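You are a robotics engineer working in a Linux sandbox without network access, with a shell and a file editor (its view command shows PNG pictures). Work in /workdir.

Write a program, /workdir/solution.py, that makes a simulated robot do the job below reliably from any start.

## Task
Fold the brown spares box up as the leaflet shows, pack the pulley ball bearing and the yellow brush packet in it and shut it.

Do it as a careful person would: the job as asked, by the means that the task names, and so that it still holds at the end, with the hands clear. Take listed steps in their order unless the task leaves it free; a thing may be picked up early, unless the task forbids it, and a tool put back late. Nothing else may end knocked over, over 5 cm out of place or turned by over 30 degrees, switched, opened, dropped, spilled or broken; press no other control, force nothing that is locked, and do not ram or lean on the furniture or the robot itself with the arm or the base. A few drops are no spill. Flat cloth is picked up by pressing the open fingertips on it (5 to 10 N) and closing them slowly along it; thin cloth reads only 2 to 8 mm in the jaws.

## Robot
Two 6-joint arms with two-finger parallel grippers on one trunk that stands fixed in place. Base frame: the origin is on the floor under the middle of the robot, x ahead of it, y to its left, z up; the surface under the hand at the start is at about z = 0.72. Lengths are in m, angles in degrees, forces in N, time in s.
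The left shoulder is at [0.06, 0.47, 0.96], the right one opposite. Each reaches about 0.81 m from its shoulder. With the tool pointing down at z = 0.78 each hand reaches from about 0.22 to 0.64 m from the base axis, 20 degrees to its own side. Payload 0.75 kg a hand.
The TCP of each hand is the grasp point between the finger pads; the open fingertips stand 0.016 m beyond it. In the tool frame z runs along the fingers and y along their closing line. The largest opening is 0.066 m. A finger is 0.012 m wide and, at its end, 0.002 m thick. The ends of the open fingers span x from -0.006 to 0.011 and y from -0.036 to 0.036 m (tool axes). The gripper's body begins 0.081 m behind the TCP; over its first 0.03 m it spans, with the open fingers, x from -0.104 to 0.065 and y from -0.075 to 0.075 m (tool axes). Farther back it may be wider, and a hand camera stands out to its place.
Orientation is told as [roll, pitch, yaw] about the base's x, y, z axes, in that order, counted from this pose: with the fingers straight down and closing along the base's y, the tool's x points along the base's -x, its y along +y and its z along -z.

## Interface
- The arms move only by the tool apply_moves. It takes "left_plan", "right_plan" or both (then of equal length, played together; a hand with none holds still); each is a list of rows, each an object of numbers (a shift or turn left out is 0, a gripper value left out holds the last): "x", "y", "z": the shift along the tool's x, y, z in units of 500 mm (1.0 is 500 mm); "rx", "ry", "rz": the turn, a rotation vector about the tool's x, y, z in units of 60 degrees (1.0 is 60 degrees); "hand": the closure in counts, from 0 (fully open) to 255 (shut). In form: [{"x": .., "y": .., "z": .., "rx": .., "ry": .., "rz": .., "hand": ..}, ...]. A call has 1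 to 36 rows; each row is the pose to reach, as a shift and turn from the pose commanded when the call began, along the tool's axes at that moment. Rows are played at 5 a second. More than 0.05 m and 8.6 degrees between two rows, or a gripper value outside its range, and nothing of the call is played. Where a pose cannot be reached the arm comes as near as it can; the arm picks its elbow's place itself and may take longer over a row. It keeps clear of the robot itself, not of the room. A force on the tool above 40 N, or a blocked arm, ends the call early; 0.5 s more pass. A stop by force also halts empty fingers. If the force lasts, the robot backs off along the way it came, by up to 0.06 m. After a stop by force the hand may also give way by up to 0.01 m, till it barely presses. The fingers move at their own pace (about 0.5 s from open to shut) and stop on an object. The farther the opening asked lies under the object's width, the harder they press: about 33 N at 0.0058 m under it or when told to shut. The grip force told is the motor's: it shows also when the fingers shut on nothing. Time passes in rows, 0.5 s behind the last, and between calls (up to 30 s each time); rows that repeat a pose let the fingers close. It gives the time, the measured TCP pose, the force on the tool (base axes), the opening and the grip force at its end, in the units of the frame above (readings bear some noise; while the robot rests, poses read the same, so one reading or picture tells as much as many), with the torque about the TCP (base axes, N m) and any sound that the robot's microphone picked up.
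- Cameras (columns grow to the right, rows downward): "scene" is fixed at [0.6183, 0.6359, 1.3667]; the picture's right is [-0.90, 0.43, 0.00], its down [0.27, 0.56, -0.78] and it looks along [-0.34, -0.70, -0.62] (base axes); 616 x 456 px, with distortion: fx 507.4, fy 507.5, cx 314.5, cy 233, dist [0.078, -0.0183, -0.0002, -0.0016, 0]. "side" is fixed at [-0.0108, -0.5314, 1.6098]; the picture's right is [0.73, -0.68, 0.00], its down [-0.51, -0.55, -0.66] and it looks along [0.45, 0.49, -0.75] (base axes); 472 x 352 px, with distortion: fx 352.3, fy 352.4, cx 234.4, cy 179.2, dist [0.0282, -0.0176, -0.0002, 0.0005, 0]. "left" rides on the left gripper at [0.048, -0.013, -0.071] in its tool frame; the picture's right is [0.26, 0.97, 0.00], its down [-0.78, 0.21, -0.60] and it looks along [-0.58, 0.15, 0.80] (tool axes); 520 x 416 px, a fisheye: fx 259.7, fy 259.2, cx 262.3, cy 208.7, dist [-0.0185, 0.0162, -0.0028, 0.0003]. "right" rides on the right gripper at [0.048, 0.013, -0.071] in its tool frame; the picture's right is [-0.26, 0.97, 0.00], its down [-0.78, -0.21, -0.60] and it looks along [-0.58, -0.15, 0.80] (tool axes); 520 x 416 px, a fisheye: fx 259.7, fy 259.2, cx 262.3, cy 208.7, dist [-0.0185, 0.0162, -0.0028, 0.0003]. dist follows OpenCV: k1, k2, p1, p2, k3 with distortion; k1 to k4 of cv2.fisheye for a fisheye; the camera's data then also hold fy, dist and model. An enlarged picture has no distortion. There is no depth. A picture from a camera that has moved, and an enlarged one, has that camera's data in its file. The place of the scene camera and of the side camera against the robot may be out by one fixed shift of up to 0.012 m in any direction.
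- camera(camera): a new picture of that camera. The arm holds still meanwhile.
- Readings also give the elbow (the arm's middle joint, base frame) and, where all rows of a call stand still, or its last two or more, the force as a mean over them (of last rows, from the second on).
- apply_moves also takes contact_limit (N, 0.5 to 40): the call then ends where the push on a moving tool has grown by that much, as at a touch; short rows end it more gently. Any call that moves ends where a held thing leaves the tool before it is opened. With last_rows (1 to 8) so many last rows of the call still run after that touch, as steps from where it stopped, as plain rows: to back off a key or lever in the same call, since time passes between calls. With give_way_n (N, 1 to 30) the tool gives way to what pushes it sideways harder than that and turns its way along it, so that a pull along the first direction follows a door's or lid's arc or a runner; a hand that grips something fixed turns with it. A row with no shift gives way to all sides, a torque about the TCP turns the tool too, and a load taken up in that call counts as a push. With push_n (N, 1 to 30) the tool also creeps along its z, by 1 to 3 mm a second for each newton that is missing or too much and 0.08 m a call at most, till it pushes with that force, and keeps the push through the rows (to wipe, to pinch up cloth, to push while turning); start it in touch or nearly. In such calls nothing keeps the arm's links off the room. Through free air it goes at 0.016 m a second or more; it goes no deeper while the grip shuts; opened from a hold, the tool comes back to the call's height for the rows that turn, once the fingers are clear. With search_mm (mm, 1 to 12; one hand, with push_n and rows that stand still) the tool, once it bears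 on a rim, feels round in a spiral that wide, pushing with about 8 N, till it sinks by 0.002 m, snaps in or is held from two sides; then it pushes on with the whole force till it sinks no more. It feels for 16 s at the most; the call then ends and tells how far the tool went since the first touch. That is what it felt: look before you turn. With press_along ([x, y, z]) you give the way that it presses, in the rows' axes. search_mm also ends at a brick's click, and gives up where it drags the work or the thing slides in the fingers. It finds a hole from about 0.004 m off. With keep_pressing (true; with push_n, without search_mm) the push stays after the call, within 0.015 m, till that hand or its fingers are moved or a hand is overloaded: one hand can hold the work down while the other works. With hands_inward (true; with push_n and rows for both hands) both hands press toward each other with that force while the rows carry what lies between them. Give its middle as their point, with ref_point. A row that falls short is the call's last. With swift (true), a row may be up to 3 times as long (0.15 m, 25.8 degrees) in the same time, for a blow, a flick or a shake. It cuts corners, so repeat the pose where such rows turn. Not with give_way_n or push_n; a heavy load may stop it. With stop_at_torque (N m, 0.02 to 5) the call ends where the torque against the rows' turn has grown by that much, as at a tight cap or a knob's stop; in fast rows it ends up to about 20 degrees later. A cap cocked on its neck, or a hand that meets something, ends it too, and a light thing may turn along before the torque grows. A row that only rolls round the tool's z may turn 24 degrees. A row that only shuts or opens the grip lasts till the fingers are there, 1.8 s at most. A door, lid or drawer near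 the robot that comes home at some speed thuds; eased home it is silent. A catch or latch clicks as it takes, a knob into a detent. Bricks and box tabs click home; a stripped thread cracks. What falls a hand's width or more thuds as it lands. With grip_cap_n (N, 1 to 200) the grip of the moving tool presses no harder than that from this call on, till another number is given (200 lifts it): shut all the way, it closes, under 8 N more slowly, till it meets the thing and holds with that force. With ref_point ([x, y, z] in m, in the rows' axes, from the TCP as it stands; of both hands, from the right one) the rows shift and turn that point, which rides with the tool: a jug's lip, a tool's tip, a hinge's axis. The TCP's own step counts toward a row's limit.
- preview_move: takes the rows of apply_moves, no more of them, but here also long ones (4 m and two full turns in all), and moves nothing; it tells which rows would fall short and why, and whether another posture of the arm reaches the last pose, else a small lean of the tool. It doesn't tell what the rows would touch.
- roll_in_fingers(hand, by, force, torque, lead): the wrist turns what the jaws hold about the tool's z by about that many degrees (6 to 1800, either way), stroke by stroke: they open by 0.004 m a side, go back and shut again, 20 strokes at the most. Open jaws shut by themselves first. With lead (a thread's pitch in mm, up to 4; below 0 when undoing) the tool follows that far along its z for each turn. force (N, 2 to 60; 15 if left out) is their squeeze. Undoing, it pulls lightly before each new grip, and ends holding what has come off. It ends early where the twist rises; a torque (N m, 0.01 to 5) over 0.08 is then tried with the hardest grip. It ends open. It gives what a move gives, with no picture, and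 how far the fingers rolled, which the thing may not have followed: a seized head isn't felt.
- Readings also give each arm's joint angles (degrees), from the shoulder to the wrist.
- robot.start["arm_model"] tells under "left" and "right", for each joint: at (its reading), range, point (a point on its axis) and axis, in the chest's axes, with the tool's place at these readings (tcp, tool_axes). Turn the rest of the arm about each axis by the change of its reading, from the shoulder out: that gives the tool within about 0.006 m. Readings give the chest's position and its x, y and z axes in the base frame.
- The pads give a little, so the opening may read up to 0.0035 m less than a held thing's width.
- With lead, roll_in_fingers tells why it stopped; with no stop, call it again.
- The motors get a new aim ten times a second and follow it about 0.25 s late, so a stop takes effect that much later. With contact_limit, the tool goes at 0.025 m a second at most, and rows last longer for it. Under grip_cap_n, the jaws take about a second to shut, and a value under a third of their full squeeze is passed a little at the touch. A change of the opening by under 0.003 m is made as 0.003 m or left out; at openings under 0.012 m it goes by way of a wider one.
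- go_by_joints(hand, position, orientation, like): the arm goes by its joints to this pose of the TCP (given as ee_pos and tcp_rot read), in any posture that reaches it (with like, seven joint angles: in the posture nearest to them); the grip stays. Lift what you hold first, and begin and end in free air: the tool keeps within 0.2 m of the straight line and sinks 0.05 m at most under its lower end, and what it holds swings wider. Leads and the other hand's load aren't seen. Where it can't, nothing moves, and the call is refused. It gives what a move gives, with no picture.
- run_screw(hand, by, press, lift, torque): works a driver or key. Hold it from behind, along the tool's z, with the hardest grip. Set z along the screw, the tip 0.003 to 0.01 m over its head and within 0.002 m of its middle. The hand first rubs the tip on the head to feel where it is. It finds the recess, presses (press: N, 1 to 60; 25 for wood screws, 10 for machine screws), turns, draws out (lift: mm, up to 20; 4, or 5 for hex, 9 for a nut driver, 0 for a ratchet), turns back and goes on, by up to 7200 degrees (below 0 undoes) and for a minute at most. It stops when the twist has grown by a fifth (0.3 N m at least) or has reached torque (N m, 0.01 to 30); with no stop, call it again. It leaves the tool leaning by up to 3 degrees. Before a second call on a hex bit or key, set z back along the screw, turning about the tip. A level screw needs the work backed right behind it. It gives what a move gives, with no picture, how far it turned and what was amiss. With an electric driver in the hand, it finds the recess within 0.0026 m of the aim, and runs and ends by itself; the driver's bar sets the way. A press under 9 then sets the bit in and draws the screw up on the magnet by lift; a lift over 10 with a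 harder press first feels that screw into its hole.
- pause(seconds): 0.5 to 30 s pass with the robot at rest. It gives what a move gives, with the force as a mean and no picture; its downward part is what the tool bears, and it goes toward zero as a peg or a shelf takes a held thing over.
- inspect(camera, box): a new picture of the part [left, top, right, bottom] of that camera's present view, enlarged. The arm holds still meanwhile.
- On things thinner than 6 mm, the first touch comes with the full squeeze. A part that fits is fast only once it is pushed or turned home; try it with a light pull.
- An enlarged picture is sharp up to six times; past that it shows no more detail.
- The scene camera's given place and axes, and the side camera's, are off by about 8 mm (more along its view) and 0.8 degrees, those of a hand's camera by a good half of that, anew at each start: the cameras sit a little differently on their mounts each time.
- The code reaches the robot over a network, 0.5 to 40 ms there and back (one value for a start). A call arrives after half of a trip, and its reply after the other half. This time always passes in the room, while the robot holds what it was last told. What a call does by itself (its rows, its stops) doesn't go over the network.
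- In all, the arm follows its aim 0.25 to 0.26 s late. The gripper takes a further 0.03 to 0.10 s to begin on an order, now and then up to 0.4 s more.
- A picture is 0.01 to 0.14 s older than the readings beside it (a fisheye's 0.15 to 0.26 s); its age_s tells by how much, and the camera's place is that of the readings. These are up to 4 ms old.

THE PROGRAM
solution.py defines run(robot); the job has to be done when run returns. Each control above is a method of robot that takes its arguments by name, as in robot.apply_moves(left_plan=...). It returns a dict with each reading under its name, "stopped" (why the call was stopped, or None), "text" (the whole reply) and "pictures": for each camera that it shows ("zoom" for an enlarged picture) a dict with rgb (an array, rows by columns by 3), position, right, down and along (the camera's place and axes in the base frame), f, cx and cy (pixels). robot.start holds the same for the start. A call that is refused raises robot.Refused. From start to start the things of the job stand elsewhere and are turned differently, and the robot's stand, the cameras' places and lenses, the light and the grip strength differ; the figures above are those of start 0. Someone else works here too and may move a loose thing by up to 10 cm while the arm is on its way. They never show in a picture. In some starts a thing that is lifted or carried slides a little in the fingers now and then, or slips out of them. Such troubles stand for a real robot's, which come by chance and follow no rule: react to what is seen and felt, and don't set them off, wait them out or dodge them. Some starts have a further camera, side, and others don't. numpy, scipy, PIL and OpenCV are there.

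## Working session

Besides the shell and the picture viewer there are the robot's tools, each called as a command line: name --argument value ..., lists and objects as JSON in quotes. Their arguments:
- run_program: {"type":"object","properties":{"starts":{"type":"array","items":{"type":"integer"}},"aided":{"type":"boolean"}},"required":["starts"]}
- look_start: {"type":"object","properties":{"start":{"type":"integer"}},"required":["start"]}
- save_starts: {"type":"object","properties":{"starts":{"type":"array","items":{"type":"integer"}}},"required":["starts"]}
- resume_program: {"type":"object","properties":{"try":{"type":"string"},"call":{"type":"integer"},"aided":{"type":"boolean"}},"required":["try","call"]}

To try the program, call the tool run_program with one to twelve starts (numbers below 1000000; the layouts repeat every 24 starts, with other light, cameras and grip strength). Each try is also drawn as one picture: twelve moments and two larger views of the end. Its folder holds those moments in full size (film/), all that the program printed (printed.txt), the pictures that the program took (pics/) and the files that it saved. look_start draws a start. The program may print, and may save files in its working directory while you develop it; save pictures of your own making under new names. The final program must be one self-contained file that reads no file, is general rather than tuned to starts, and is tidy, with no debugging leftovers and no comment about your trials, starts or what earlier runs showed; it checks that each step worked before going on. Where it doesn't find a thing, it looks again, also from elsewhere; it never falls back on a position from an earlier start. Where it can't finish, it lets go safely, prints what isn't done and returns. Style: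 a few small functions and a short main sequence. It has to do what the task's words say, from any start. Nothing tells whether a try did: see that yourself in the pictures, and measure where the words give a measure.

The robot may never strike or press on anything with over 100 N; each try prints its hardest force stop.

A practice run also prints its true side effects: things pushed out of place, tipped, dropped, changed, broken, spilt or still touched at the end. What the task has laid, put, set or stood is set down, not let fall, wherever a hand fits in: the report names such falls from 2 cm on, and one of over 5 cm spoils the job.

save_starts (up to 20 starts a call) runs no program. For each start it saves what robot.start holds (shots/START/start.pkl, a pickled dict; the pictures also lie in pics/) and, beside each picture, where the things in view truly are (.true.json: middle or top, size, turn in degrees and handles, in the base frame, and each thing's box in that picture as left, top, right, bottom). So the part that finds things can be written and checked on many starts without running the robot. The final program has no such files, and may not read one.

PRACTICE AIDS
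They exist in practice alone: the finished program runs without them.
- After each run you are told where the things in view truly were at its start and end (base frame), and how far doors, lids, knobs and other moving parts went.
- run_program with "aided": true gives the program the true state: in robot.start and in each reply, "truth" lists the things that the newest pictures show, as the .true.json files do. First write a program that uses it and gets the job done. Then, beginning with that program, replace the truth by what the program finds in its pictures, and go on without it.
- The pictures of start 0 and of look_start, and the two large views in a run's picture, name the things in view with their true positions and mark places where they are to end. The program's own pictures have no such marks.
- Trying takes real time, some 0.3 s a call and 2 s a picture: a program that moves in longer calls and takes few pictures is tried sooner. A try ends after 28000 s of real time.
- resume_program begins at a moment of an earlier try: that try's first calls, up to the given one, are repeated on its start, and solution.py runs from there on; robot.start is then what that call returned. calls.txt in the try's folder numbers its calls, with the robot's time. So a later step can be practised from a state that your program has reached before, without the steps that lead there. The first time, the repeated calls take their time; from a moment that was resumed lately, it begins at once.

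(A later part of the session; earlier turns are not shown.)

run_program --starts '[50,53,55,56,58,59,60,61,63,66,67,70]' --aided true

```text
start 50: the program ran to its end; ended at 1214 s after 604 calls; force stops 0; side effects: none; picture: runs/075_start50/film.png
truly, at the start (base frame, m): brown spares box middle [0.382, 0.116, 0.721], turned -118.0 degrees; pulley ball bearing middle [0.453, 0.304, 0.731], turned 26.0 degrees; brown spares box inside top [0.384, 0.116, 0.723], turned -118.0 degrees; yellow brush packet middle [0.482, -0.14, 0.731], turned 180.0 degrees; brown spares box left front ear middle [0.357, 0.244, 0.721], turned to -0.0 degrees (shut 90.0, open 0.0); brown spares box left side middle [0.43, 0.206, 0.721], turned to 0.0 degrees (shut 90.0, open 0.0); brown spares box left back ear middle [0.501, 0.168, 0.721], turned to 0.0 degrees (shut 90.0, open 0.0); brown spares box front wall middle [0.31, 0.154, 0.721], turned to -0.0 degrees (shut 90.0, open 0.0); brown spares box wall top middle [0.29, 0.165, 0.721], turned to -0.0 degrees (shut 90.0, open 0.0); brown spares box right side middle [0.335, 0.027, 0.721], turned to 0.0 degrees (shut 90.0, open 0.0); brown spares box inner wall middle [0.27, 0.176, 0.721], turned to 0.0 degrees (shut 90.0, open 0.0); brown spares box right front ear middle [0.262, 0.066, 0.721], turned to -0.0 degrees (shut 90.0, open 0.0); brown spares box right back ear middle [0.406, -0.01, 0.721], turned to 0.0 degrees (shut 90.0, open 0.0); brown spares box back wall middle [0.454, 0.078, 0.721], turned to -0.0 degrees (shut 90.0, open 0.0); brown spares box left lid wing middle [0.566, 0.122, 0.721], turned to 0.0 degrees (shut 90.0, open 0.0); brown spares box right lid wing middle [0.481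, -0.039, 0.721], turned to 0.0 degrees (shut 90.0, open 0.0)
truly, at the end (base frame, m): brown spares box middle [0.313, -0.005, 0.721], turned -14.0 degrees; pulley ball bearing middle [0.287, 0.011, 0.734], turned 113.0 degrees; brown spares box inside top [0.313, -0.003, 0.723], turned -14.0 degrees; yellow brush packet middle [0.353, -0.007, 0.734], turned -45.0 degrees; brown spares box right front ear middle [0.354, -0.076, 0.741], turned to 89.5 degrees (shut 90.0, open 0.0); brown spares box wall top middle [0.298, -0.061, 0.761], turned to 82.6 degrees (shut 90.0, open 0.0); brown spares box front wall middle [0.297, -0.065, 0.741], turned to 89.2 degrees (shut 90.0, open 0.0); brown spares box lid flap middle [0.3, -0.053, 0.751], turned to 87.9 degrees (shut 90.0, open 0.0); brown spares box back wall middle [0.328, 0.056, 0.741], turned to 86.5 degrees (shut 90.0, open 0.0); brown spares box inner wall middle [0.299, -0.058, 0.742], turned to 96.3 degrees (shut 90.0, open 0.0); brown spares box left back ear middle [0.27, 0.067, 0.741], turned to 89.1 degrees (shut 90.0, open 0.0); brown spares box right back ear middle [0.385, 0.037, 0.741], turned to 89.2 degrees (shut 90.0, open 0.0); brown spares box left front ear middle [0.242, -0.047, 0.742], turned to 89.5 degrees (shut 90.0, open 0.0); leaflet middle [0.707, -0.31, 0.853], turned -92.0 degrees; brown spares box right lid wing middle [0.387, -0.02, 0.749], turned to 93.5 degrees (shut 90.0, open 0.0); brown spares box right side middle [0.392, -0.025, 0.741], turned to 89.7 degrees (shut 90.0, open 0.0)
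truly, parts that move: brown spares box left front ear turns from 90 (shut) to 0 (open) degrees: -0 at the start, -25.2 to 149.9 on the way, 89.5 at the end; brown spares box left side turns from 90 (shut) to 0 (open) degrees: 0 at the start, -0.1 to 144.9 on the way, 88.5 at the end; brown spares box left back ear turns from 90 (shut) to 0 (open) degrees: 0 at the start, -25.1 to 150 on the way, 89.1 at the end; brown spares box front wall turns from 90 (shut) to 0 (open) degrees: -0 at the start, -0.3 to 90.9 on the way, 89.2 at the end; brown spares box wall top turns from 90 (shut) to 0 (open) degrees: -0 at the start, -0 to 98.3 on the way, 82.6 at the end; brown spares box right side turns from 90 (shut) to 0 (open) degrees: 0 at the start, 0 to 149.9 on the way, 89.7 at the end; brown spares box inner wall turns from 90 (shut) to 0 (open) degrees: 0 at the start, 0 to 109.4 on the way, 96.3 at the end; brown spares box right front ear turns from 90 (shut) to 0 (open) degrees: -0 at the start, -42.9 to 151.3 on the way, 89.5 at the end

start 53: the program ran to its end; ended at 1176 s after 591 calls; force stops 0; side effects: none; picture: runs/075_start53/film.png
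truly, at the start (base frame, m): brown spares box middle [0.298, -0.029, 0.721], turned -64.0 degrees; pulley ball bearing middle [0.338, 0.191, 0.731], turned -116.0 degrees; brown spares box inside top [0.299, -0.028, 0.723], turned -64.0 degrees; yellow brush packet middle [0.306, -0.195, 0.731], turned 153.0 degrees; brown spares box left lid wing middle [0.402, 0.122, 0.721], turned to 0.0 degrees (shut 90.0, open 0.0); brown spares box left back ear middle [0.327, 0.097, 0.721], turned to 0.0 degrees (shut 90.0, open 0.0); brown spares box lid middle [0.44, 0.039, 0.721], turned to -0.0 degrees (shut 90.0, open 0.0); brown spares box back wall middle [0.371, 0.006, 0.721], turned to -0.0 degrees (shut 90.0, open 0.0); brown spares box lid flap middle [0.504, 0.07, 0.721], turned to 0.0 degrees (shut 90.0, open 0.0); brown spares box left side middle [0.254, 0.062, 0.721], turned to 0.0 degrees (shut 90.0, open 0.0); brown spares box right lid wing middle [0.481, -0.042, 0.721], turned to 0.0 degrees (shut 90.0, open 0.0); brown spares box right side middle [0.342, -0.12, 0.721], turned to 0.0 degrees (shut 90.0, open 0.0); brown spares box right back ear middle [0.414, -0.085, 0.721], turned to 0.0 degrees (shut 90.0, open 0.0); brown spares box right front ear middle [0.267, -0.156, 0.721], turned to -0.0 degrees (shut 90.0, open 0.0); brown spares box left front ear middle [0.18, 0.026, 0.721], turned to -0.0 degrees (shut 90.0, open 0.0); brown spares box front wall middle [0.225, -0.064, 0.721], turned to -0.0 degrees (shut 90.0, open 0.0)
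truly, at the end (base frame, m): brown spares box middle [0.315, 0.0, 0.721], turned -13.0 degrees; pulley ball bearing middle [0.29, 0.016, 0.734], turned -27.0 degrees; brown spares box inside top [0.316, 0.001, 0.723], turned -13.0 degrees; yellow brush packet middle [0.346, 0.004, 0.734], turned -176.0 degrees; leaflet middle [0.637, -0.403, 0.853], turned -79.0 degrees; brown spares box right front ear middle [0.358, -0.07, 0.741], turned to 89.5 degrees (shut 90.0, open 0.0); brown spares box wall top middle [0.302, -0.057, 0.761], turned to 83.6 degrees (shut 90.0, open 0.0); brown spares box front wall middle [0.301, -0.061, 0.741], turned to 89.2 degrees (shut 90.0, open 0.0); brown spares box inner wall middle [0.303, -0.054, 0.742], turned to 95.3 degrees (shut 90.0, open 0.0); brown spares box lid flap middle [0.304, -0.049, 0.744], turned to 85.4 degrees (shut 90.0, open 0.0); brown spares box back wall middle [0.33, 0.061, 0.741], turned to 86.8 degrees (shut 90.0, open 0.0); brown spares box left back ear middle [0.271, 0.07, 0.741], turned to 89.4 degrees (shut 90.0, open 0.0); brown spares box right back ear middle [0.386, 0.043, 0.74], turned to 89.3 degrees (shut 90.0, open 0.0); brown spares box left front ear middle [0.246, -0.044, 0.741], turned to 89.5 degrees (shut 90.0, open 0.0); brown spares box right side middle [0.394, -0.019, 0.741], turned to 90.9 degrees (shut 90.0, open 0.0); brown spares box right lid wing middle [0.39, -0.013, 0.746], turned to 94.9 degrees (shut 90.0, open 0.0)
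truly, parts that move: brown spares box left lid wing turns from 90 (shut) to 0 (open) degrees: 0 at the start, 0 to 162.8 on the way, 95.4 at the end; brown spares box left back ear turns from 90 (shut) to 0 (open) degrees: 0 at the start, -28.3 to 150.4 on the way, 89.4 at the end; brown spares box lid turns from 90 (shut) to 0 (open) degrees: -0 at the start, -0.1 to 93.9 on the way, 93.9 at the end; brown spares box back wall turns from 90 (shut) to 0 (open) degrees: -0 at the start, -0.2 to 90.8 on the way, 86.8 at the end; brown spares box lid flap turns from 90 (shut) to 0 (open) degrees: 0 at the start, 0 to 105.5 on the way, 85.4 at the end; brown spares box left side turns from 90 (shut) to 0 (open) degrees: 0 at the start, -0.1 to 146.5 on the way, 89.1 at the end; brown spares box right lid wing turns from 90 (shut) to 0 (open) degrees: 0 at the start, 0 to 161.1 on the way, 94.9 at the end; brown spares box right side turns from 90 (shut) to 0 (open) degrees: 0 at the start, 0 to 147.8 on the way, 90.9 at the end

start 55: the program ran to its end; ended at 1218 s after 610 calls; force stops 0; side effects: none; picture: runs/075_start55/film.png
truly, at the start (base frame, m): brown spares box middle [0.327, -0.017, 0.721], turned -129.0 degrees; pulley ball bearing middle [0.399, 0.208, 0.731], turned 121.0 degrees; brown spares box inside top [0.328, -0.018, 0.723], turned -129.0 degrees; yellow brush packet middle [0.277, -0.275, 0.731], turned 130.0 degrees; brown spares box right lid wing middle [0.394, -0.188, 0.721], turned to 0.0 degrees (shut 90.0, open 0.0); brown spares box right back ear middle [0.327, -0.146, 0.721], turned to 0.0 degrees (shut 90.0, open 0.0); brown spares box lid middle [0.45, -0.116, 0.721], turned to 0.0 degrees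 (shut 90.0, open 0.0); brown spares box lid flap middle [0.505, -0.161, 0.721], turned to -0.0 degrees (shut 90.0, open 0.0); brown spares box left front ear middle [0.326, 0.113, 0.722], turned to 0.0 degrees (shut 90.0, open 0.0); brown spares box back wall middle [0.39, -0.068, 0.721], turned to -0.0 degrees (shut 90.0, open 0.0); brown spares box left side middle [0.391, 0.062, 0.721], turned to 0.0 degrees (shut 90.0, open 0.0); leaflet middle [0.59, -0.403, 0.853], turned -73.0 degrees; brown spares box front wall middle [0.264, 0.034, 0.722], turned to -0.0 degrees (shut 90.0, open 0.0); brown spares box right side middle [0.264, -0.096, 0.721], turned to 0.0 degrees (shut 90.0, open 0.0); brown spares box wall top middle [0.246, 0.048, 0.722], turned to 0.0 degrees (shut 90.0, open 0.0); brown spares box inner wall middle [0.228, 0.062, 0.722], turned to 0.0 degrees (shut 90.0, open 0.0)
truly, at the end (base frame, m): brown spares box middle [0.317, -0.005, 0.721], turned -14.0 degrees; pulley ball bearing middle [0.295, 0.011, 0.734], turned -152.0 degrees; brown spares box inside top [0.318, -0.003, 0.723], turned -14.0 degrees; leaflet middle [0.59, -0.403, 0.853], turned -73.0 degrees; brown spares box wall top middle [0.304, -0.062, 0.761], turned to 82.2 degrees (shut 90.0, open 0.0); brown spares box front wall middle [0.303, -0.065, 0.741], turned to 89.3 degrees (shut 90.0, open 0.0); brown spares box inner wall middle [0.304, -0.058, 0.742], turned to 96.6 degrees (shut 90.0, open 0.0); brown spares box lid flap middle [0.306, -0.054, 0.744], turned to 85.3 degrees (shut 90.0, open 0.0); brown spares box back wall middle [0.332, 0.056, 0.741], turned to 86.9 degrees (shut 90.0, open 0.0); brown spares box left back ear middle [0.273, 0.066, 0.741],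 turned to 89.5 degrees (shut 90.0, open 0.0); brown spares box right back ear middle [0.389, 0.038, 0.741], turned to 89.2 degrees (shut 90.0, open 0.0); brown spares box left front ear middle [0.248, -0.048, 0.741], turned to 89.5 degrees (shut 90.0, open 0.0); brown spares box right lid wing middle [0.392, -0.018, 0.745], turned to 96.7 degrees (shut 90.0, open 0.0); brown spares box lid middle [0.319, 0.002, 0.76], turned to 94.0 degrees (shut 90.0, open 0.0); brown spares box left lid wing middle [0.245, 0.018, 0.745], turned to 94.4 degrees (shut 90.0, open 0.0); brown spares box left side middle [0.238, 0.014, 0.741], turned to 89.1 degrees (shut 90.0, open 0.0)
truly, parts that move: brown spares box right lid wing turns from 90 (shut) to 0 (open) degrees: 0 at the start, 0 to 164.4 on the way, 96.7 at the end; brown spares box right back ear turns from 90 (shut) to 0 (open) degrees: 0 at the start, -33.5 to 150.9 on the way, 89.2 at the end; brown spares box lid turns from 90 (shut) to 0 (open) degrees: 0 at the start, -0.2 to 94 on the way, 94 at the end; brown spares box lid flap turns from 90 (shut) to 0 (open) degrees: -0 at the start, -0 to 105.1 on the way, 85.3 at the end; brown spares box left front ear turns from 90 (shut) to 0 (open) degrees: 0 at the start, -28.7 to 149.6 on the way, 89.5 at the end; brown spares box back wall turns from 90 (shut) to 0 (open) degrees: -0 at the start, -0.3 to 90.8 on the way, 86.9 at the end; brown spares box left side turns from 90 (shut) to 0 (open) degrees: 0 at the start, 0 to 146.6 on the way, 89.1 at the end; brown spares box front wall turns from 90 (shut) to 0 (open) degrees: -0 at the start, -0.2 to 90.8 on the way, 89.3 at the end

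start 56: the program ran to its end; ended at 1152 s after 551 calls; force stops 0; side effects: none; picture: runs/075_start56/film.png
truly, at the start (base frame, m): brown spares box middle [0.334, -0.076, 0.721], turned -83.0 degrees; pulley ball bearing middle [0.406, 0.209, 0.731], turned -98.0 degrees; brown spares box inside top [0.336, -0.076, 0.723], turned -83.0 degrees; yellow brush packet middle [0.423, -0.239, 0.731], turned -47.0 degrees; brown spares box left back ear middle [0.402, 0.033, 0.721], turned to 0.0 degrees (shut 90.0, open 0.0); brown spares box left lid wing middle [0.482, 0.033, 0.721], turned to 0.0 degrees (shut 90.0, open 0.0); brown spares box left side middle [0.322, 0.024, 0.721], turned to 0.0 degrees (shut 90.0, open 0.0); brown spares box right side middle [0.346, -0.177, 0.721], turned to 0.0 degrees (shut 90.0, open 0.0); brown spares box back wall middle [0.415, -0.067, 0.721], turned to -0.0 degrees (shut 90.0, open 0.0); brown spares box right back ear middle [0.426, -0.167, 0.721], turned to 0.0 degrees (shut 90.0, open 0.0); brown spares box left front ear middle [0.24, 0.014, 0.721], turned to -0.0 degrees (shut 90.0, open 0.0); brown spares box lid middle [0.49, -0.058, 0.721], turned to -0.0 degrees (shut 90.0, open 0.0); brown spares box right front ear middle [0.264, -0.186, 0.721], turned to -0.0 degrees (shut 90.0, open 0.0); brown spares box right lid wing middle [0.503, -0.148, 0.721], turned to 0.0 degrees (shut 90.0, open 0.0); brown spares box lid flap middle [0.561, -0.05, 0.721], turned to 0.0 degrees (shut 90.0, open 0.0); brown spares box front wall middle [0.253, -0.086, 0.721], turned to -0.0 degrees (shut 90.0, open 0.0)
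truly, at the end (base frame, m): brown spares box middle [0.315, -0.003, 0.721], turned -14.0 degrees; pulley ball bearing middle [0.291, 0.014, 0.734], turned -10.0 degrees; brown spares box inside top [0.315, -0.001, 0.723], turned -14.0 degrees; yellow brush packet middle [0.344, -0.004, 0.734], turned 42.0 degrees; leaflet middle [0.641, -0.42, 0.853], turned -94.0 degrees; brown spares box right front ear middle [0.357, -0.073, 0.741], turned to 89.5 degrees (shut 90.0, open 0.0); brown spares box wall top middle [0.301, -0.059, 0.761], turned to 82.0 degrees (shut 90.0, open 0.0); brown spares box front wall middle [0.3, -0.063, 0.741], turned to 89.3 degrees (shut 90.0, open 0.0); brown spares box inner wall middle [0.302, -0.056, 0.742], turned to 96.9 degrees (shut 90.0, open 0.0); brown spares box back wall middle [0.33, 0.058, 0.741], turned to 86.8 degrees (shut 90.0, open 0.0); brown spares box left back ear middle [0.271, 0.068, 0.741], turned to 89.4 degrees (shut 90.0, open 0.0); brown spares box lid flap middle [0.303, -0.051, 0.745], turned to 85.9 degrees (shut 90.0, open 0.0); brown spares box right back ear middle [0.386, 0.04, 0.741], turned to 89.2 degrees (shut 90.0, open 0.0); brown spares box left front ear middle [0.245, -0.046, 0.741], turned to 89.5 degrees (shut 90.0, open 0.0); brown spares box right side middle [0.394, -0.022, 0.741], turned to 89.6 degrees (shut 90.0, open 0.0); brown spares box right lid wing middle [0.39, -0.016, 0.746], turned to 92.8 degrees (shut 90.0, open 0.0)
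truly, parts that move: brown spares box left back ear turns from 90 (shut) to 0 (open) degrees: 0 at the start, -27.9 to 150.6 on the way, 89.4 at the end; brown spares box left lid wing turns from 90 (shut) to 0 (open) degrees: 0 at the start, 0 to 161.7 on the way, 94.8 at the end; brown spares box left side turns from 90 (shut) to 0 (open) degrees: 0 at the start, -0.1 to 146.4 on the way, 89 at the end; brown spares box right side turns from 90 (shut) to 0 (open) degrees: 0 at the start, -0.1 to 148.1 on the way, 89.6 at the end; brown spares box back wall turns from 90 (shut) to 0 (open) degrees: -0 at the start, -0.2 to 90.8 on the way, 86.8 at the end; brown spares box right back ear turns from 90 (shut) to 0 (open) degrees: 0 at the start, -35.3 to 150.1 on the way, 89.2 at the end; brown spares box left front ear turns from 90 (shut) to 0 (open) degrees: -0 at the start, -27.9 to 149.8 on the way, 89.5 at the end; brown spares box lid turns from 90 (shut) to 0 (open) degrees: -0 at the start, -0.1 to 93.3 on the way, 93.3 at the end

start 58: the program ran to its end; ended at 1228 s after 617 calls; force stops 0; side effects: none; picture: runs/075_start58/film.png
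truly, at the start (base frame, m): brown spares box middle [0.331, -0.001, 0.721], turned -60.0 degrees; pulley ball bearing middle [0.319, 0.263, 0.731], turned -98.0 degrees; brown spares box inside top [0.333, -0.001, 0.723], turned -60.0 degrees; yellow brush packet middle [0.407, -0.241, 0.731], turned 50.0 degrees; brown spares box right front ear middle [0.31, -0.13, 0.721], turned to -0.0 degrees (shut 90.0, open 0.0); brown spares box right side middle [0.382, -0.089, 0.721], turned to 0.0 degrees (shut 90.0, open 0.0); brown spares box left back ear middle [0.351, 0.126, 0.721], turned to 0.0 degrees (shut 90.0, open 0.0); brown spares box left side middle [0.281, 0.086, 0.721], turned to 0.0 degrees (shut 90.0, open 0.0); brown spares box left lid wing middle [0.424, 0.157, 0.721], turned to 0.0 degrees (shut 90.0, open 0.0); brown spares box back wall middle [0.402, 0.039, 0.721], turned to -0.0 degrees (shut 90.0, open 0.0); brown spares box right back ear middle [0.451, -0.049, 0.721], turned to 0.0 degrees (shut 90.0, open 0.0); brown spares box left front ear middle [0.21, 0.045, 0.721], turned to -0.0 degrees (shut 90.0, open 0.0); brown spares box lid middle [0.468, 0.077, 0.721], turned to -0.0 degrees (shut 90.0, open 0.0); brown spares box front wall middle [0.261, -0.042, 0.721], turned to -0.0 degrees (shut 90.0, open 0.0); brown spares box wall top middle [0.241, -0.053, 0.721], turned to -0.0 degrees (shut 90.0, open 0.0); brown spares box inner wall middle [0.221, -0.065, 0.721], turned to 0.0 degrees (shut 90.0, open 0.0)
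truly, at the end (base frame, m): brown spares box middle [0.308, -0.007, 0.721], turned -14.0 degrees; brown spares box inside top [0.308, -0.005, 0.723], turned -14.0 degrees; yellow brush packet middle [0.343, -0.004, 0.734], turned 85.0 degrees; brown spares box right front ear middle [0.349, -0.077, 0.741], turned to 89.5 degrees (shut 90.0, open 0.0); brown spares box wall top middle [0.294, -0.064, 0.761], turned to 84.3 degrees (shut 90.0, open 0.0); brown spares box front wall middle [0.293, -0.067, 0.741], turned to 89.2 degrees (shut 90.0, open 0.0); brown spares box inner wall middle [0.295, -0.06, 0.742], turned to 94.6 degrees (shut 90.0, open 0.0); leaflet middle [0.675, -0.416, 0.853], turned -85.0 degrees; brown spares box lid flap middle [0.296, -0.055, 0.745], turned to 85.7 degrees (shut 90.0, open 0.0); brown spares box back wall middle [0.323, 0.054, 0.741], turned to 86.8 degrees (shut 90.0, open 0.0); brown spares box left back ear middle [0.264, 0.064, 0.741], turned to 89.4 degrees (shut 90.0, open 0.0); brown spares box right back ear middle [0.379, 0.036, 0.741], turned to 89.3 degrees (shut 90.0, open 0.0); brown spares box left front ear middle [0.238, -0.05, 0.741], turned to 89.5 degrees (shut 90.0, open 0.0); brown spares box right side middle [0.387, -0.026, 0.741], turned to 90.4 degrees (shut 90.0, open 0.0); brown spares box right lid wing middle [0.383, -0.02, 0.746], turned to 93.5 degrees (shut 90.0, open 0.0); brown spares box lid middle [0.309, 0.0, 0.76], turned to 93.5 degrees (shut 90.0, open 0.0)
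truly, parts that move: brown spares box right front ear turns from 90 (shut) to 0 (open) degrees: -0 at the start, -27.2 to 149.4 on the way, 89.5 at the end; brown spares box right side turns from 90 (shut) to 0 (open) degrees: 0 at the start, -0.1 to 145.7 on the way, 90.4 at the end; brown spares box left back ear turns from 90 (shut) to 0 (open) degrees: 0 at the start, -36.9 to 150 on the way, 89.4 at the end; brown spares box left side turns from 90 (shut) to 0 (open) degrees: 0 at the start, -0.1 to 148.5 on the way, 89 at the end; brown spares box left lid wing turns from 90 (shut) to 0 (open) degrees: 0 at the start, 0 to 163.8 on the way, 96.1 at the end; brown spares box back wall turns from 90 (shut) to 0 (open) degrees: -0 at the start, -0.2 to 90.9 on the way, 86.8 at the end; brown spares box right back ear turns from 90 (shut) to 0 (open) degrees: 0 at the start, -27.1 to 151.1 on the way, 89.3 at the end; brown spares box left front ear turns from 90 (shut) to 0 (open) degrees: -0 at the start, -37 to 149.8 on the way, 89.5 at the end

start 59: the program ran to its end; ended at 1212 s after 599 calls; force stops 0; side effects: none; picture: runs/075_start59/film.png
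truly, at the start (base frame, m): brown spares box middle [0.367, -0.107, 0.721], turned -69.0 degrees; pulley ball bearing middle [0.392, 0.202, 0.731], turned -75.0 degrees; brown spares box inside top [0.368, -0.107, 0.723], turned -69.0 degrees; yellow brush packet middle [0.401, -0.275, 0.731], turned 11.0 degrees; brown spares box right side middle [0.403, -0.202, 0.721], turned to 0.0 degrees (shut 90.0, open 0.0); brown spares box right front ear middle [0.325, -0.231, 0.721], turned to -0.0 degrees (shut 90.0, open 0.0); brown spares box right back ear middle [0.478, -0.173, 0.721], turned to 0.0 degrees (shut 90.0, open 0.0); leaflet middle [0.64, -0.423, 0.853], turned -93.0 degrees; brown spares box left side middle [0.331, -0.013, 0.721], turned to 0.0 degrees (shut 90.0, open 0.0); brown spares box left back ear middle [0.406, 0.016, 0.721], turned to 0.0 degrees (shut 90.0, open 0.0); brown spares box front wall middle [0.291, -0.136, 0.721], turned to -0.0 degrees (shut 90.0, open 0.0); brown spares box right lid wing middle [0.549, -0.136, 0.721], turned to 0.0 degrees (shut 90.0, open 0.0); brown spares box wall top middle [0.269, -0.144, 0.721], turned to -0.0 degrees (shut 90.0, open 0.0); brown spares box back wall middle [0.443, -0.079, 0.721], turned to -0.0 degrees (shut 90.0, open 0.0); brown spares box left front ear middle [0.254, -0.042, 0.721], turned to -0.0 degrees (shut 90.0, open 0.0); brown spares box left lid wing middle [0.484, 0.034, 0.721], turned to 0.0 degrees (shut 90.0, open 0.0)
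truly, at the end (base frame, m): brown spares box middle [0.31, -0.009, 0.721], turned -11.0 degrees; pulley ball bearing middle [0.286, 0.006, 0.734], turned 16.0 degrees; brown spares box inside top [0.31, -0.007, 0.723], turned -11.0 degrees; yellow brush packet middle [0.345, -0.004, 0.734], turned -159.0 degrees; leaflet middle [0.64, -0.423, 0.853], turned -93.0 degrees; brown spares box wall top middle [0.299, -0.066, 0.761], turned to 83.7 degrees (shut 90.0, open 0.0); brown spares box right front ear middle [0.355, -0.077, 0.741], turned to 89.5 degrees (shut 90.0, open 0.0); brown spares box front wall middle [0.298, -0.07, 0.741], turned to 89.2 degrees (shut 90.0, open 0.0); brown spares box lid flap middle [0.3, -0.058, 0.747], turned to 86.7 degrees (shut 90.0, open 0.0); brown spares box inner wall middle [0.299, -0.063, 0.742], turned to 95.2 degrees (shut 90.0, open 0.0); brown spares box back wall middle [0.322, 0.053, 0.741], turned to 86.6 degrees (shut 90.0, open 0.0); brown spares box left back ear middle [0.263, 0.06, 0.741], turned to 89.2 degrees (shut 90.0, open 0.0); brown spares box left front ear middle [0.242, -0.055, 0.741], turned to 89.5 degrees (shut 90.0, open 0.0); brown spares box right back ear middle [0.38, 0.037, 0.741], turned to 89.2 degrees (shut 90.0, open 0.0); brown spares box right side middle [0.39, -0.025, 0.741], turned to 89.4 degrees (shut 90.0, open 0.0); brown spares box right lid wing middle [0.386, -0.02, 0.747], turned to 91.9 degrees (shut 90.0, open 0.0)
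truly, parts that move: brown spares box right side turns from 90 (shut) to 0 (open) degrees: 0 at the start, -0.1 to 146.5 on the way, 89.4 at the end; brown spares box right front ear turns from 90 (shut) to 0 (open) degrees: -0 at the start, -28.1 to 150.3 on the way, 89.5 at the end; brown spares box right back ear turns from 90 (shut) to 0 (open) degrees: 0 at the start, -28 to 150.6 on the way, 89.2 at the end; brown spares box left side turns from 90 (shut) to 0 (open) degrees: 0 at the start, -0.1 to 146.1 on the way, 88.8 at the end; brown spares box left back ear turns from 90 (shut) to 0 (open) degrees: 0 at the start, -27.9 to 149.7 on the way, 89.2 at the end; brown spares box front wall turns from 90 (shut) to 0 (open) degrees: -0 at the start, -0.4 to 92.9 on the way, 89.2 at the end; brown spares box right lid wing turns from 90 (shut) to 0 (open) degrees: 0 at the start, 0 to 156.9 on the way, 91.9 at the end; brown spares box wall top turns from 90 (shut) to 0 (open) degrees: -0 at the start, -0 to 110.2 on the way, 83.7 at the end

start 60: the program ran to its end; ended at 1195 s after 616 calls; force stops 0; side effects: none; picture: runs/075_start60/film.png
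truly, at the start (base frame, m): brown spares box middle [0.279, 0.065, 0.721], turned -114.0 degrees; pulley ball bearing middle [0.357, 0.328, 0.731], turned -165.0 degrees; brown spares box inside top [0.281, 0.065, 0.723], turned -114.0 degrees; yellow brush packet middle [0.418, -0.16, 0.731], turned -3.0 degrees; brown spares box right back ear middle [0.311, -0.06, 0.721], turned to 0.0 degrees (shut 90.0, open 0.0); brown spares box right side middle [0.238, -0.027, 0.721], turned to 0.0 degrees (shut 90.0, open 0.0); brown spares box back wall middle [0.353, 0.032, 0.721], turned to -0.0 degrees (shut 90.0, open 0.0); brown spares box right lid wing middle [0.387, -0.084, 0.721], turned to 0.0 degrees (shut 90.0, open 0.0); brown spares box right front ear middle [0.163, 0.007, 0.721], turned to -0.0 degrees (shut 90.0, open 0.0); brown spares box lid middle [0.423, 0.001, 0.721], turned to -0.0 degrees (shut 90.0, open 0.0); brown spares box front wall middle [0.205, 0.099, 0.721], turned to -0.0 degrees (shut 90.0, open 0.0); brown spares box left side middle [0.321, 0.158, 0.721], turned to 0.0 degrees (shut 90.0, open 0.0); brown spares box left back ear middle [0.394, 0.124, 0.721], turned to 0.0 degrees (shut 90.0, open 0.0); brown spares box wall top middle [0.184, 0.108, 0.721], turned to -0.0 degrees (shut 90.0, open 0.0); brown spares box left front ear middle [0.246, 0.191, 0.721], turned to -0.0 degrees (shut 90.0, open 0.0); brown spares box inner wall middle [0.164, 0.117, 0.721], turned to 0.0 degrees (shut 90.0, open 0.0)
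truly, at the end (base frame, m): brown spares box middle [0.272, 0.085, 0.721], turned -101.0 degrees; pulley ball bearing middle [0.286, 0.108, 0.734], turned -165.0 degrees; brown spares box inside top [0.274, 0.084, 0.723], turned -101.0 degrees; yellow brush packet middle [0.468, -0.256, 0.731], turned -50.0 degrees; brown spares box left side middle [0.288, 0.165, 0.741], turned to 88.4 degrees (shut 90.0, open 0.0); brown spares box left back ear middle [0.341, 0.132, 0.741], turned to 88.8 degrees (shut 90.0, open 0.0); brown spares box left front ear middle [0.226, 0.153, 0.742], turned to 89.5 degrees (shut 90.0, open 0.0); brown spares box left lid wing middle [0.443, 0.127, 0.736], turned to 95.7 degrees (shut 90.0, open 0.0); brown spares box wall top middle [0.214, 0.096, 0.761], turned to 82.2 degrees (shut 90.0, open 0.0); brown spares box inner wall middle [0.218, 0.095, 0.742], turned to 96.7 degrees (shut 90.0, open 0.0); brown spares box front wall middle [0.211, 0.097, 0.741], turned to 89.3 degrees (shut 90.0, open 0.0); brown spares box back wall middle [0.352, 0.069, 0.722], turned to 0.1 degrees (shut 90.0, open 0.0); brown spares box lid middle [0.426, 0.053, 0.722], turned to -0.1 degrees (shut 90.0, open 0.0); brown spares box right back ear middle [0.317, 0.015, 0.741], turned to 89.5 degrees (shut 90.0, open 0.0); leaflet middle [0.697, -0.201, 0.853], turned -90.0 degrees; brown spares box right lid wing middle [0.414, -0.021, 0.736], turned to 95.8 degrees (shut 90.0, open 0.0)
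truly, parts that move: brown spares box right back ear turns from 90 (shut) to 0 (open) degrees: 0 at the start, -29.1 to 150.8 on the way, 89.5 at the end; brown spares box right side turns from 90 (shut) to 0 (open) degrees: 0 at the start, -0.1 to 146.7 on the way, 89.6 at the end; brown spares box back wall turns from 90 (shut) to 0 (open) degrees: -0 at the start, -0.2 to 3.8 on the way, 0.1 at the end; brown spares box right lid wing turns from 90 (shut) to 0 (open) degrees: 0 at the start, 0 to 161.7 on the way, 95.8 at the end; brown spares box right front ear turns from 90 (shut) to 0 (open) degrees: -0 at the start, -29.2 to 149.6 on the way, 89.5 at the end; brown spares box lid turns from 90 (shut) to 0 (open) degrees: -0 at the start, -0.1 to 0.5 on the way, -0.1 at the end; brown spares box front wall turns from 90 (shut) to 0 (open) degrees: -0 at the start, -0.3 to 91.9 on the way, 89.3 at the end; brown spares box left side turns from 90 (shut) to 0 (open) degrees: 0 at the start, -0.1 to 147.1 on the way, 88.4 at the end

start 61: the program ran to its end; ended at 1129 s after 563 calls; force stops 0; side effects: none; picture: runs/075_start61/film.png
truly, at the start (base frame, m): brown spares box middle [0.357, 0.023, 0.721], turned -123.0 degrees; pulley ball bearing middle [0.479, 0.203, 0.731], turned 75.0 degrees; brown spares box inside top [0.358, 0.022, 0.723], turned -123.0 degrees; yellow brush packet middle [0.299, -0.191, 0.731], turned -38.0 degrees; brown spares box right lid wing middle [0.441, -0.141, 0.721], turned to 0.0 degrees (shut 90.0, open 0.0); brown spares box right back ear middle [0.369, -0.105, 0.721], turned to 0.0 degrees (shut 90.0, open 0.0); brown spares box right side middle [0.301, -0.061, 0.721], turned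 to 0.0 degrees (shut 90.0, open 0.0); brown spares box lid middle [0.488, -0.063, 0.721], turned to -0.0 degrees (shut 90.0, open 0.0); brown spares box back wall middle [0.425, -0.021, 0.721], turned to -0.0 degrees (shut 90.0, open 0.0); brown spares box lid flap middle [0.548, -0.102, 0.721], turned to 0.0 degrees (shut 90.0, open 0.0); brown spares box left front ear middle [0.343, 0.153, 0.721], turned to -0.0 degrees (shut 90.0, open 0.0); brown spares box left side middle [0.412, 0.108, 0.721], turned to 0.0 degrees (shut 90.0, open 0.0); brown spares box right front ear middle [0.233, -0.016, 0.721], turned to -0.0 degrees (shut 90.0, open 0.0); brown spares box left lid wing middle [0.54, 0.012, 0.721], turned to 0.0 degrees (shut 90.0, open 0.0); brown spares box left back ear middle [0.479, 0.064, 0.721], turned to 0.0 degrees (shut 90.0, open 0.0); brown spares box front wall middle [0.289, 0.068, 0.721], turned to -0.0 degrees (shut 90.0, open 0.0)
truly, at the end (base frame, m): brown spares box middle [0.314, -0.013, 0.721], turned -14.0 degrees; pulley ball bearing middle [0.282, 0.002, 0.734], turned 163.0 degrees; brown spares box inside top [0.314, -0.011, 0.723], turned -14.0 degrees; yellow brush packet middle [0.343, -0.012, 0.734], turned 52.0 degrees; brown spares box right front ear middle [0.356, -0.083, 0.741], turned to 89.5 degrees (shut 90.0, open 0.0); brown spares box wall top middle [0.3, -0.07, 0.761], turned to 83.3 degrees (shut 90.0, open 0.0); brown spares box front wall middle [0.299, -0.073, 0.741], turned to 89.2 degrees (shut 90.0, open 0.0); brown spares box inner wall middle [0.301, -0.066, 0.742], turned to 95.6 degrees (shut 90.0, open 0.0); brown spares box lid flap middle [0.302, -0.062, 0.743], turned to 84.8 degrees (shut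 90.0, open 0.0); brown spares box back wall middle [0.329, 0.048, 0.741], turned to 86.8 degrees (shut 90.0, open 0.0); brown spares box left back ear middle [0.27, 0.058, 0.741], turned to 89.4 degrees (shut 90.0, open 0.0); brown spares box left front ear middle [0.244, -0.056, 0.741], turned to 89.5 degrees (shut 90.0, open 0.0); brown spares box right side middle [0.393, -0.032, 0.741], turned to 89.3 degrees (shut 90.0, open 0.0); brown spares box right lid wing middle [0.389, -0.026, 0.745], turned to 91.6 degrees (shut 90.0, open 0.0); brown spares box right back ear middle [0.385, 0.03, 0.741], turned to 89.2 degrees (shut 90.0, open 0.0); brown spares box lid middle [0.315, -0.006, 0.759], turned to 94.5 degrees (shut 90.0, open 0.0)
truly, parts that move: brown spares box right lid wing turns from 90 (shut) to 0 (open) degrees: 0 at the start, 0 to 156.2 on the way, 91.6 at the end; brown spares box right back ear turns from 90 (shut) to 0 (open) degrees: 0 at the start, -27.7 to 150.9 on the way, 89.2 at the end; brown spares box right side turns from 90 (shut) to 0 (open) degrees: 0 at the start, 0 to 145.8 on the way, 89.3 at the end; brown spares box lid turns from 90 (shut) to 0 (open) degrees: -0 at the start, -0.2 to 94.5 on the way, 94.5 at the end; brown spares box back wall turns from 90 (shut) to 0 (open) degrees: -0 at the start, -0.2 to 90.8 on the way, 86.8 at the end; brown spares box lid flap turns from 90 (shut) to 0 (open) degrees: 0 at the start, 0 to 104.7 on the way, 84.8 at the end; brown spares box left front ear turns from 90 (shut) to 0 (open) degrees: -0 at the start, -28 to 149.7 on the way, 89.5 at the end; brown spares box left side turns from 90 (shut) to 0 (open) degrees: 0 at the start, 0 to 146.4 on the way, 89.3 at the end

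start 63: the program ran to its end; ended at 1219 s after 606 calls; force stops 0; side effects: none; picture: runs/075_start63/film.png
truly, at the start (base frame, m): brown spares box middle [0.316, -0.063, 0.721], turned -110.0 degrees; pulley ball bearing middle [0.312, 0.137, 0.731], turned -77.0 degrees; brown spares box inside top [0.317, -0.063, 0.723], turned -110.0 degrees; yellow brush packet middle [0.367, -0.257, 0.731], turned 74.0 degrees; brown spares box right lid wing middle [0.434, -0.204, 0.721], turned to 0.0 degrees (shut 90.0, open 0.0); brown spares box right back ear middle [0.356, -0.185, 0.721], turned to 0.0 degrees (shut 90.0, open 0.0); brown spares box left side middle [0.351, 0.032, 0.721], turned to 0.0 degrees (shut 90.0, open 0.0); brown spares box left front ear middle [0.274, 0.061, 0.721], turned to -0.0 degrees (shut 90.0, open 0.0); brown spares box left back ear middle [0.426, 0.004, 0.721], turned to 0.0 degrees (shut 90.0, open 0.0); leaflet middle [0.714, -0.367, 0.853], turned -91.0 degrees; brown spares box lid flap middle [0.53, -0.142, 0.721], turned to 0.0 degrees (shut 90.0, open 0.0); brown spares box lid middle [0.463, -0.118, 0.721], turned to -0.0 degrees (shut 90.0, open 0.0); brown spares box right side middle [0.28, -0.158, 0.721], turned to 0.0 degrees (shut 90.0, open 0.0); brown spares box front wall middle [0.239, -0.034, 0.721], turned to -0.0 degrees (shut 90.0, open 0.0); brown spares box wall top middle [0.218, -0.026, 0.721], turned to -0.0 degrees (shut 90.0, open 0.0); brown spares box back wall middle [0.392, -0.091, 0.721], turned to -0.0 degrees (shut 90.0, open 0.0)
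truly, at the end (base frame, m): brown spares box middle [0.315, -0.012, 0.721], turned -15.0 degrees; pulley ball bearing middle [0.293, 0.006, 0.734], turned 11.0 degrees; brown spares box inside top [0.315, -0.01, 0.723], turned -15.0 degrees; yellow brush packet middle [0.347, -0.012, 0.734], turned -147.0 degrees; brown spares box right front ear middle [0.356, -0.083, 0.741], turned to 89.5 degrees (shut 90.0, open 0.0); brown spares box wall top middle [0.3, -0.068, 0.761], turned to 81.9 degrees (shut 90.0, open 0.0); brown spares box front wall middle [0.299, -0.071, 0.741], turned to 89.3 degrees (shut 90.0, open 0.0); brown spares box inner wall middle [0.301, -0.065, 0.742], turned to 96.9 degrees (shut 90.0, open 0.0); brown spares box lid flap middle [0.302, -0.06, 0.745], turned to 85.7 degrees (shut 90.0, open 0.0); brown spares box back wall middle [0.331, 0.049, 0.741], turned to 86.7 degrees (shut 90.0, open 0.0); brown spares box left back ear middle [0.272, 0.06, 0.741], turned to 89.4 degrees (shut 90.0, open 0.0); brown spares box left front ear middle [0.245, -0.054, 0.741], turned to 89.5 degrees (shut 90.0, open 0.0); brown spares box right back ear middle [0.387, 0.03, 0.741], turned to 89.2 degrees (shut 90.0, open 0.0); brown spares box right side middle [0.394, -0.032, 0.741], turned to 89.4 degrees (shut 90.0, open 0.0); brown spares box right lid wing middle [0.39, -0.026, 0.746], turned to 92.3 degrees (shut 90.0, open 0.0); leaflet middle [0.714, -0.367, 0.853], turned -91.0 degrees
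truly, parts that move: brown spares box right lid wing turns from 90 (shut) to 0 (open) degrees: 0 at the start, 0 to 157.4 on the way, 92.3 at the end; brown spares box right back ear turns from 90 (shut) to 0 (open) degrees: 0 at the start, -30.3 to 150.4 on the way, 89.2 at the end; brown spares box left side turns from 90 (shut) to 0 (open) degrees: 0 at the start, -0.1 to 146.6 on the way, 89 at the end; brown spares box left front ear turns from 90 (shut) to 0 (open) degrees: -0 at the start, -28.4 to 150.2 on the way, 89.5 at the end; brown spares box left back ear turns from 90 (shut) to 0 (open) degrees: 0 at the start, -28.4 to 150.6 on the way, 89.4 at the end; brown spares box lid flap turns from 90 (shut) to 0 (open) degrees: 0 at the start, 0 to 94.2 on the way, 85.7 at the end; brown spares box lid turns from 90 (shut) to 0 (open) degrees: -0 at the start, -0.2 to 93.5 on the way, 93.5 at the end; brown spares box right side turns from 90 (shut) to 0 (open) degrees: 0 at the start, -0.1 to 147 on the way, 89.4 at the end

start 66: the program ran to its end; ended at 1460 s after 723 calls; force stops 2, the hardest at 46 N; side effects: none; picture: runs/075_start66/film.png
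truly, at the start (base frame, m): brown spares box middle [0.429, 0.135, 0.721], turned -61.0 degrees; pulley ball bearing middle [0.359, 0.318, 0.731], turned -130.0 degrees; brown spares box inside top [0.43, 0.136, 0.723], turned -61.0 degrees; yellow brush packet middle [0.489, -0.146, 0.731], turned -177.0 degrees; brown spares box left back ear middle [0.451, 0.262, 0.721], turned to 0.0 degrees (shut 90.0, open 0.0); brown spares box left side middle [0.38, 0.224, 0.721], turned to 0.0 degrees (shut 90.0, open 0.0); brown spares box left lid wing middle [0.524, 0.292, 0.721], turned to 0.0 degrees (shut 90.0, open 0.0); brown spares box back wall middle [0.5, 0.174, 0.721], turned to -0.0 degrees (shut 90.0, open 0.0); brown spares box lid middle [0.567, 0.211, 0.721], turned to -0.0 degrees (shut 90.0, open 0.0); brown spares box left front ear middle [0.308, 0.183, 0.721], turned to -0.0 degrees (shut 90.0, open 0.0); brown spares box right front ear middle [0.406, 0.007, 0.721], turned to -0.0 degrees (shut 90.0, open 0.0); brown spares box inner wall middle [0.318, 0.074, 0.721], turned to 0.0 degrees (shut 90.0, open 0.0); brown spares box front wall middle [0.358, 0.096, 0.721], turned to -0.0 degrees (shut 90.0, open 0.0); brown spares box wall top middle [0.338, 0.085, 0.721], turned to -0.0 degrees (shut 90.0, open 0.0); brown spares box lid flap middle [0.629, 0.246, 0.721], turned to 0.0 degrees (shut 90.0, open 0.0); brown spares box right side middle [0.478, 0.047, 0.721], turned to 0.0 degrees (shut 90.0, open 0.0)
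truly, at the end (base frame, m): brown spares box middle [0.299, 0.011, 0.721], turned -13.0 degrees; pulley ball bearing middle [0.282, 0.02, 0.734], turned -40.0 degrees; brown spares box inside top [0.3, 0.013, 0.723], turned -13.0 degrees; brown spares box back wall middle [0.313, 0.073, 0.741], turned to 87.0 degrees (shut 90.0, open 0.0); brown spares box left back ear middle [0.254, 0.081, 0.741], turned to 89.3 degrees (shut 90.0, open 0.0); brown spares box right front ear middle [0.343, -0.058, 0.741], turned to 89.5 degrees (shut 90.0, open 0.0); brown spares box wall top middle [0.287, -0.046, 0.761], turned to 84.3 degrees (shut 90.0, open 0.0); brown spares box front wall middle [0.286, -0.049, 0.741], turned to 89.3 degrees (shut 90.0, open 0.0); brown spares box inner wall middle [0.287, -0.042, 0.742], turned to 94.9 degrees (shut 90.0, open 0.0); brown spares box lid middle [0.301, 0.018, 0.757], turned to 96.3 degrees (shut 90.0, open 0.0); brown spares box lid flap middle [0.288, -0.038, 0.739], turned to 82.7 degrees (shut 90.0, open 0.0); brown spares box left lid wing middle [0.227, 0.033, 0.743], turned to 95.0 degrees (shut 90.0, open 0.0); brown spares box left front ear middle [0.231, -0.033, 0.741], turned to 89.5 degrees (shut 90.0, open 0.0); brown spares box left side middle [0.22, 0.029, 0.741], turned to 89.8 degrees (shut 90.0, open 0.0); brown spares box right side middle [0.379, -0.006, 0.741], turned to 89.8 degrees (shut 90.0, open 0.0); leaflet middle [0.715, -0.228, 0.853], turned -107.0 degrees
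truly, parts that move: brown spares box left back ear turns from 90 (shut) to 0 (open) degrees: 0 at the start, -27.2 to 150.8 on the way, 89.3 at the end; brown spares box left side turns from 90 (shut) to 0 (open) degrees: 0 at the start, -0.1 to 145.7 on the way, 89.8 at the end; brown spares box left lid wing turns from 90 (shut) to 0 (open) degrees: 0 at the start, 0 to 162 on the way, 95 at the end; brown spares box back wall turns from 90 (shut) to 0 (open) degrees: -0 at the start, -0.2 to 90.8 on the way, 87 at the end; brown spares box lid turns from 90 (shut) to 0 (open) degrees: -0 at the start, -0.2 to 96.5 on the way, 96.3 at the end; brown spares box left front ear turns from 90 (shut) to 0 (open) degrees: -0 at the start, -27.2 to 149.3 on the way, 89.5 at the end; brown spares box right front ear turns from 90 (shut) to 0 (open) degrees: -0 at the start, -31.6 to 150.2 on the way, 89.5 at the end; brown spares box inner wall turns from 90 (shut) to 0 (open) degrees: 0 at the start, -18.6 to 110.6 on the way, 94.9 at the end

start 67: the program ran to its end; ended at 1196 s after 592 calls; force stops 0; side effects: none; picture: runs/075_start67/film.png
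truly, at the start (base frame, m): brown spares box middle [0.399, -0.02, 0.721], turned -9.0 degrees; pulley ball bearing middle [0.325, 0.304, 0.731], turned 34.0 degrees; brown spares box inside top [0.399, -0.018, 0.723], turned -9.0 degrees; yellow brush packet middle [0.377, -0.205, 0.731], turned -129.0 degrees; brown spares box wall top middle [0.382, -0.122, 0.721], turned to -0.0 degrees (shut 90.0, open 0.0); brown spares box inner wall middle [0.378, -0.144, 0.721], turned to 0.0 degrees (shut 90.0, open 0.0); brown spares box front wall middle [0.386, -0.1, 0.721], turned to -0.0 degrees (shut 90.0, open 0.0); brown spares box right front ear middle [0.485, -0.117, 0.721], turned to -0.0 degrees (shut 90.0, open 0.0); brown spares box left front ear middle [0.286, -0.084, 0.721], turned to -0.0 degrees (shut 90.0, open 0.0); brown spares box right side middle [0.499, -0.036, 0.721], turned to 0.0 degrees (shut 90.0, open 0.0); brown spares box left lid wing middle [0.335, 0.153, 0.721], turned to 0.0 degrees (shut 90.0, open 0.0); brown spares box lid flap middle [0.436, 0.206, 0.721], turned to 0.0 degrees (shut 90.0, open 0.0); brown spares box lid middle [0.425, 0.136, 0.721], turned to -0.0 degrees (shut 90.0, open 0.0); brown spares box left side middle [0.299, -0.003, 0.721], turned to 0.0 degrees (shut 90.0, open 0.0); brown spares box left back ear middle [0.313, 0.076, 0.721], turned to 0.0 degrees (shut 90.0, open 0.0); brown spares box back wall middle [0.412, 0.061, 0.721], turned to -0.0 degrees (shut 90.0, open 0.0)
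truly, at the end (base frame, m): brown spares box middle [0.313, -0.007, 0.721], turned -15.0 degrees; pulley ball bearing middle [0.28, 0.011, 0.734], turned 119.0 degrees; brown spares box inside top [0.314, -0.005, 0.723], turned -15.0 degrees; yellow brush packet middle [0.345, -0.003, 0.734], turned -92.0 degrees; brown spares box wall top middle [0.298, -0.064, 0.761], turned to 83.7 degrees (shut 90.0, open 0.0); brown spares box front wall middle [0.297, -0.067, 0.741], turned to 89.2 degrees (shut 90.0, open 0.0); brown spares box inner wall middle [0.299, -0.06, 0.742], turned to 95.2 degrees (shut 90.0, open 0.0); brown spares box lid flap middle [0.3, -0.056, 0.745], turned to 85.7 degrees (shut 90.0, open 0.0); brown spares box left back ear middle [0.271, 0.065, 0.741], turned to 89.3 degrees (shut 90.0, open 0.0); brown spares box back wall middle [0.33, 0.054, 0.741], turned to 86.8 degrees (shut 90.0, open 0.0); brown spares box left front ear middle [0.243, -0.049, 0.741], turned to 89.5 degrees (shut 90.0, open 0.0); brown spares box right back ear middle [0.386, 0.034, 0.741], turned to 89.2 degrees (shut 90.0, open 0.0); brown spares box right side middle [0.392, -0.028, 0.741], turned to 89.3 degrees (shut 90.0, open 0.0); brown spares box right lid wing middle [0.388, -0.022, 0.746], turned to 92.9 degrees (shut 90.0, open 0.0); leaflet middle [0.703, -0.237, 0.853], turned -87.0 degrees; brown spares box lid middle [0.315, 0.0, 0.76], turned to 93.5 degrees (shut 90.0, open 0.0)
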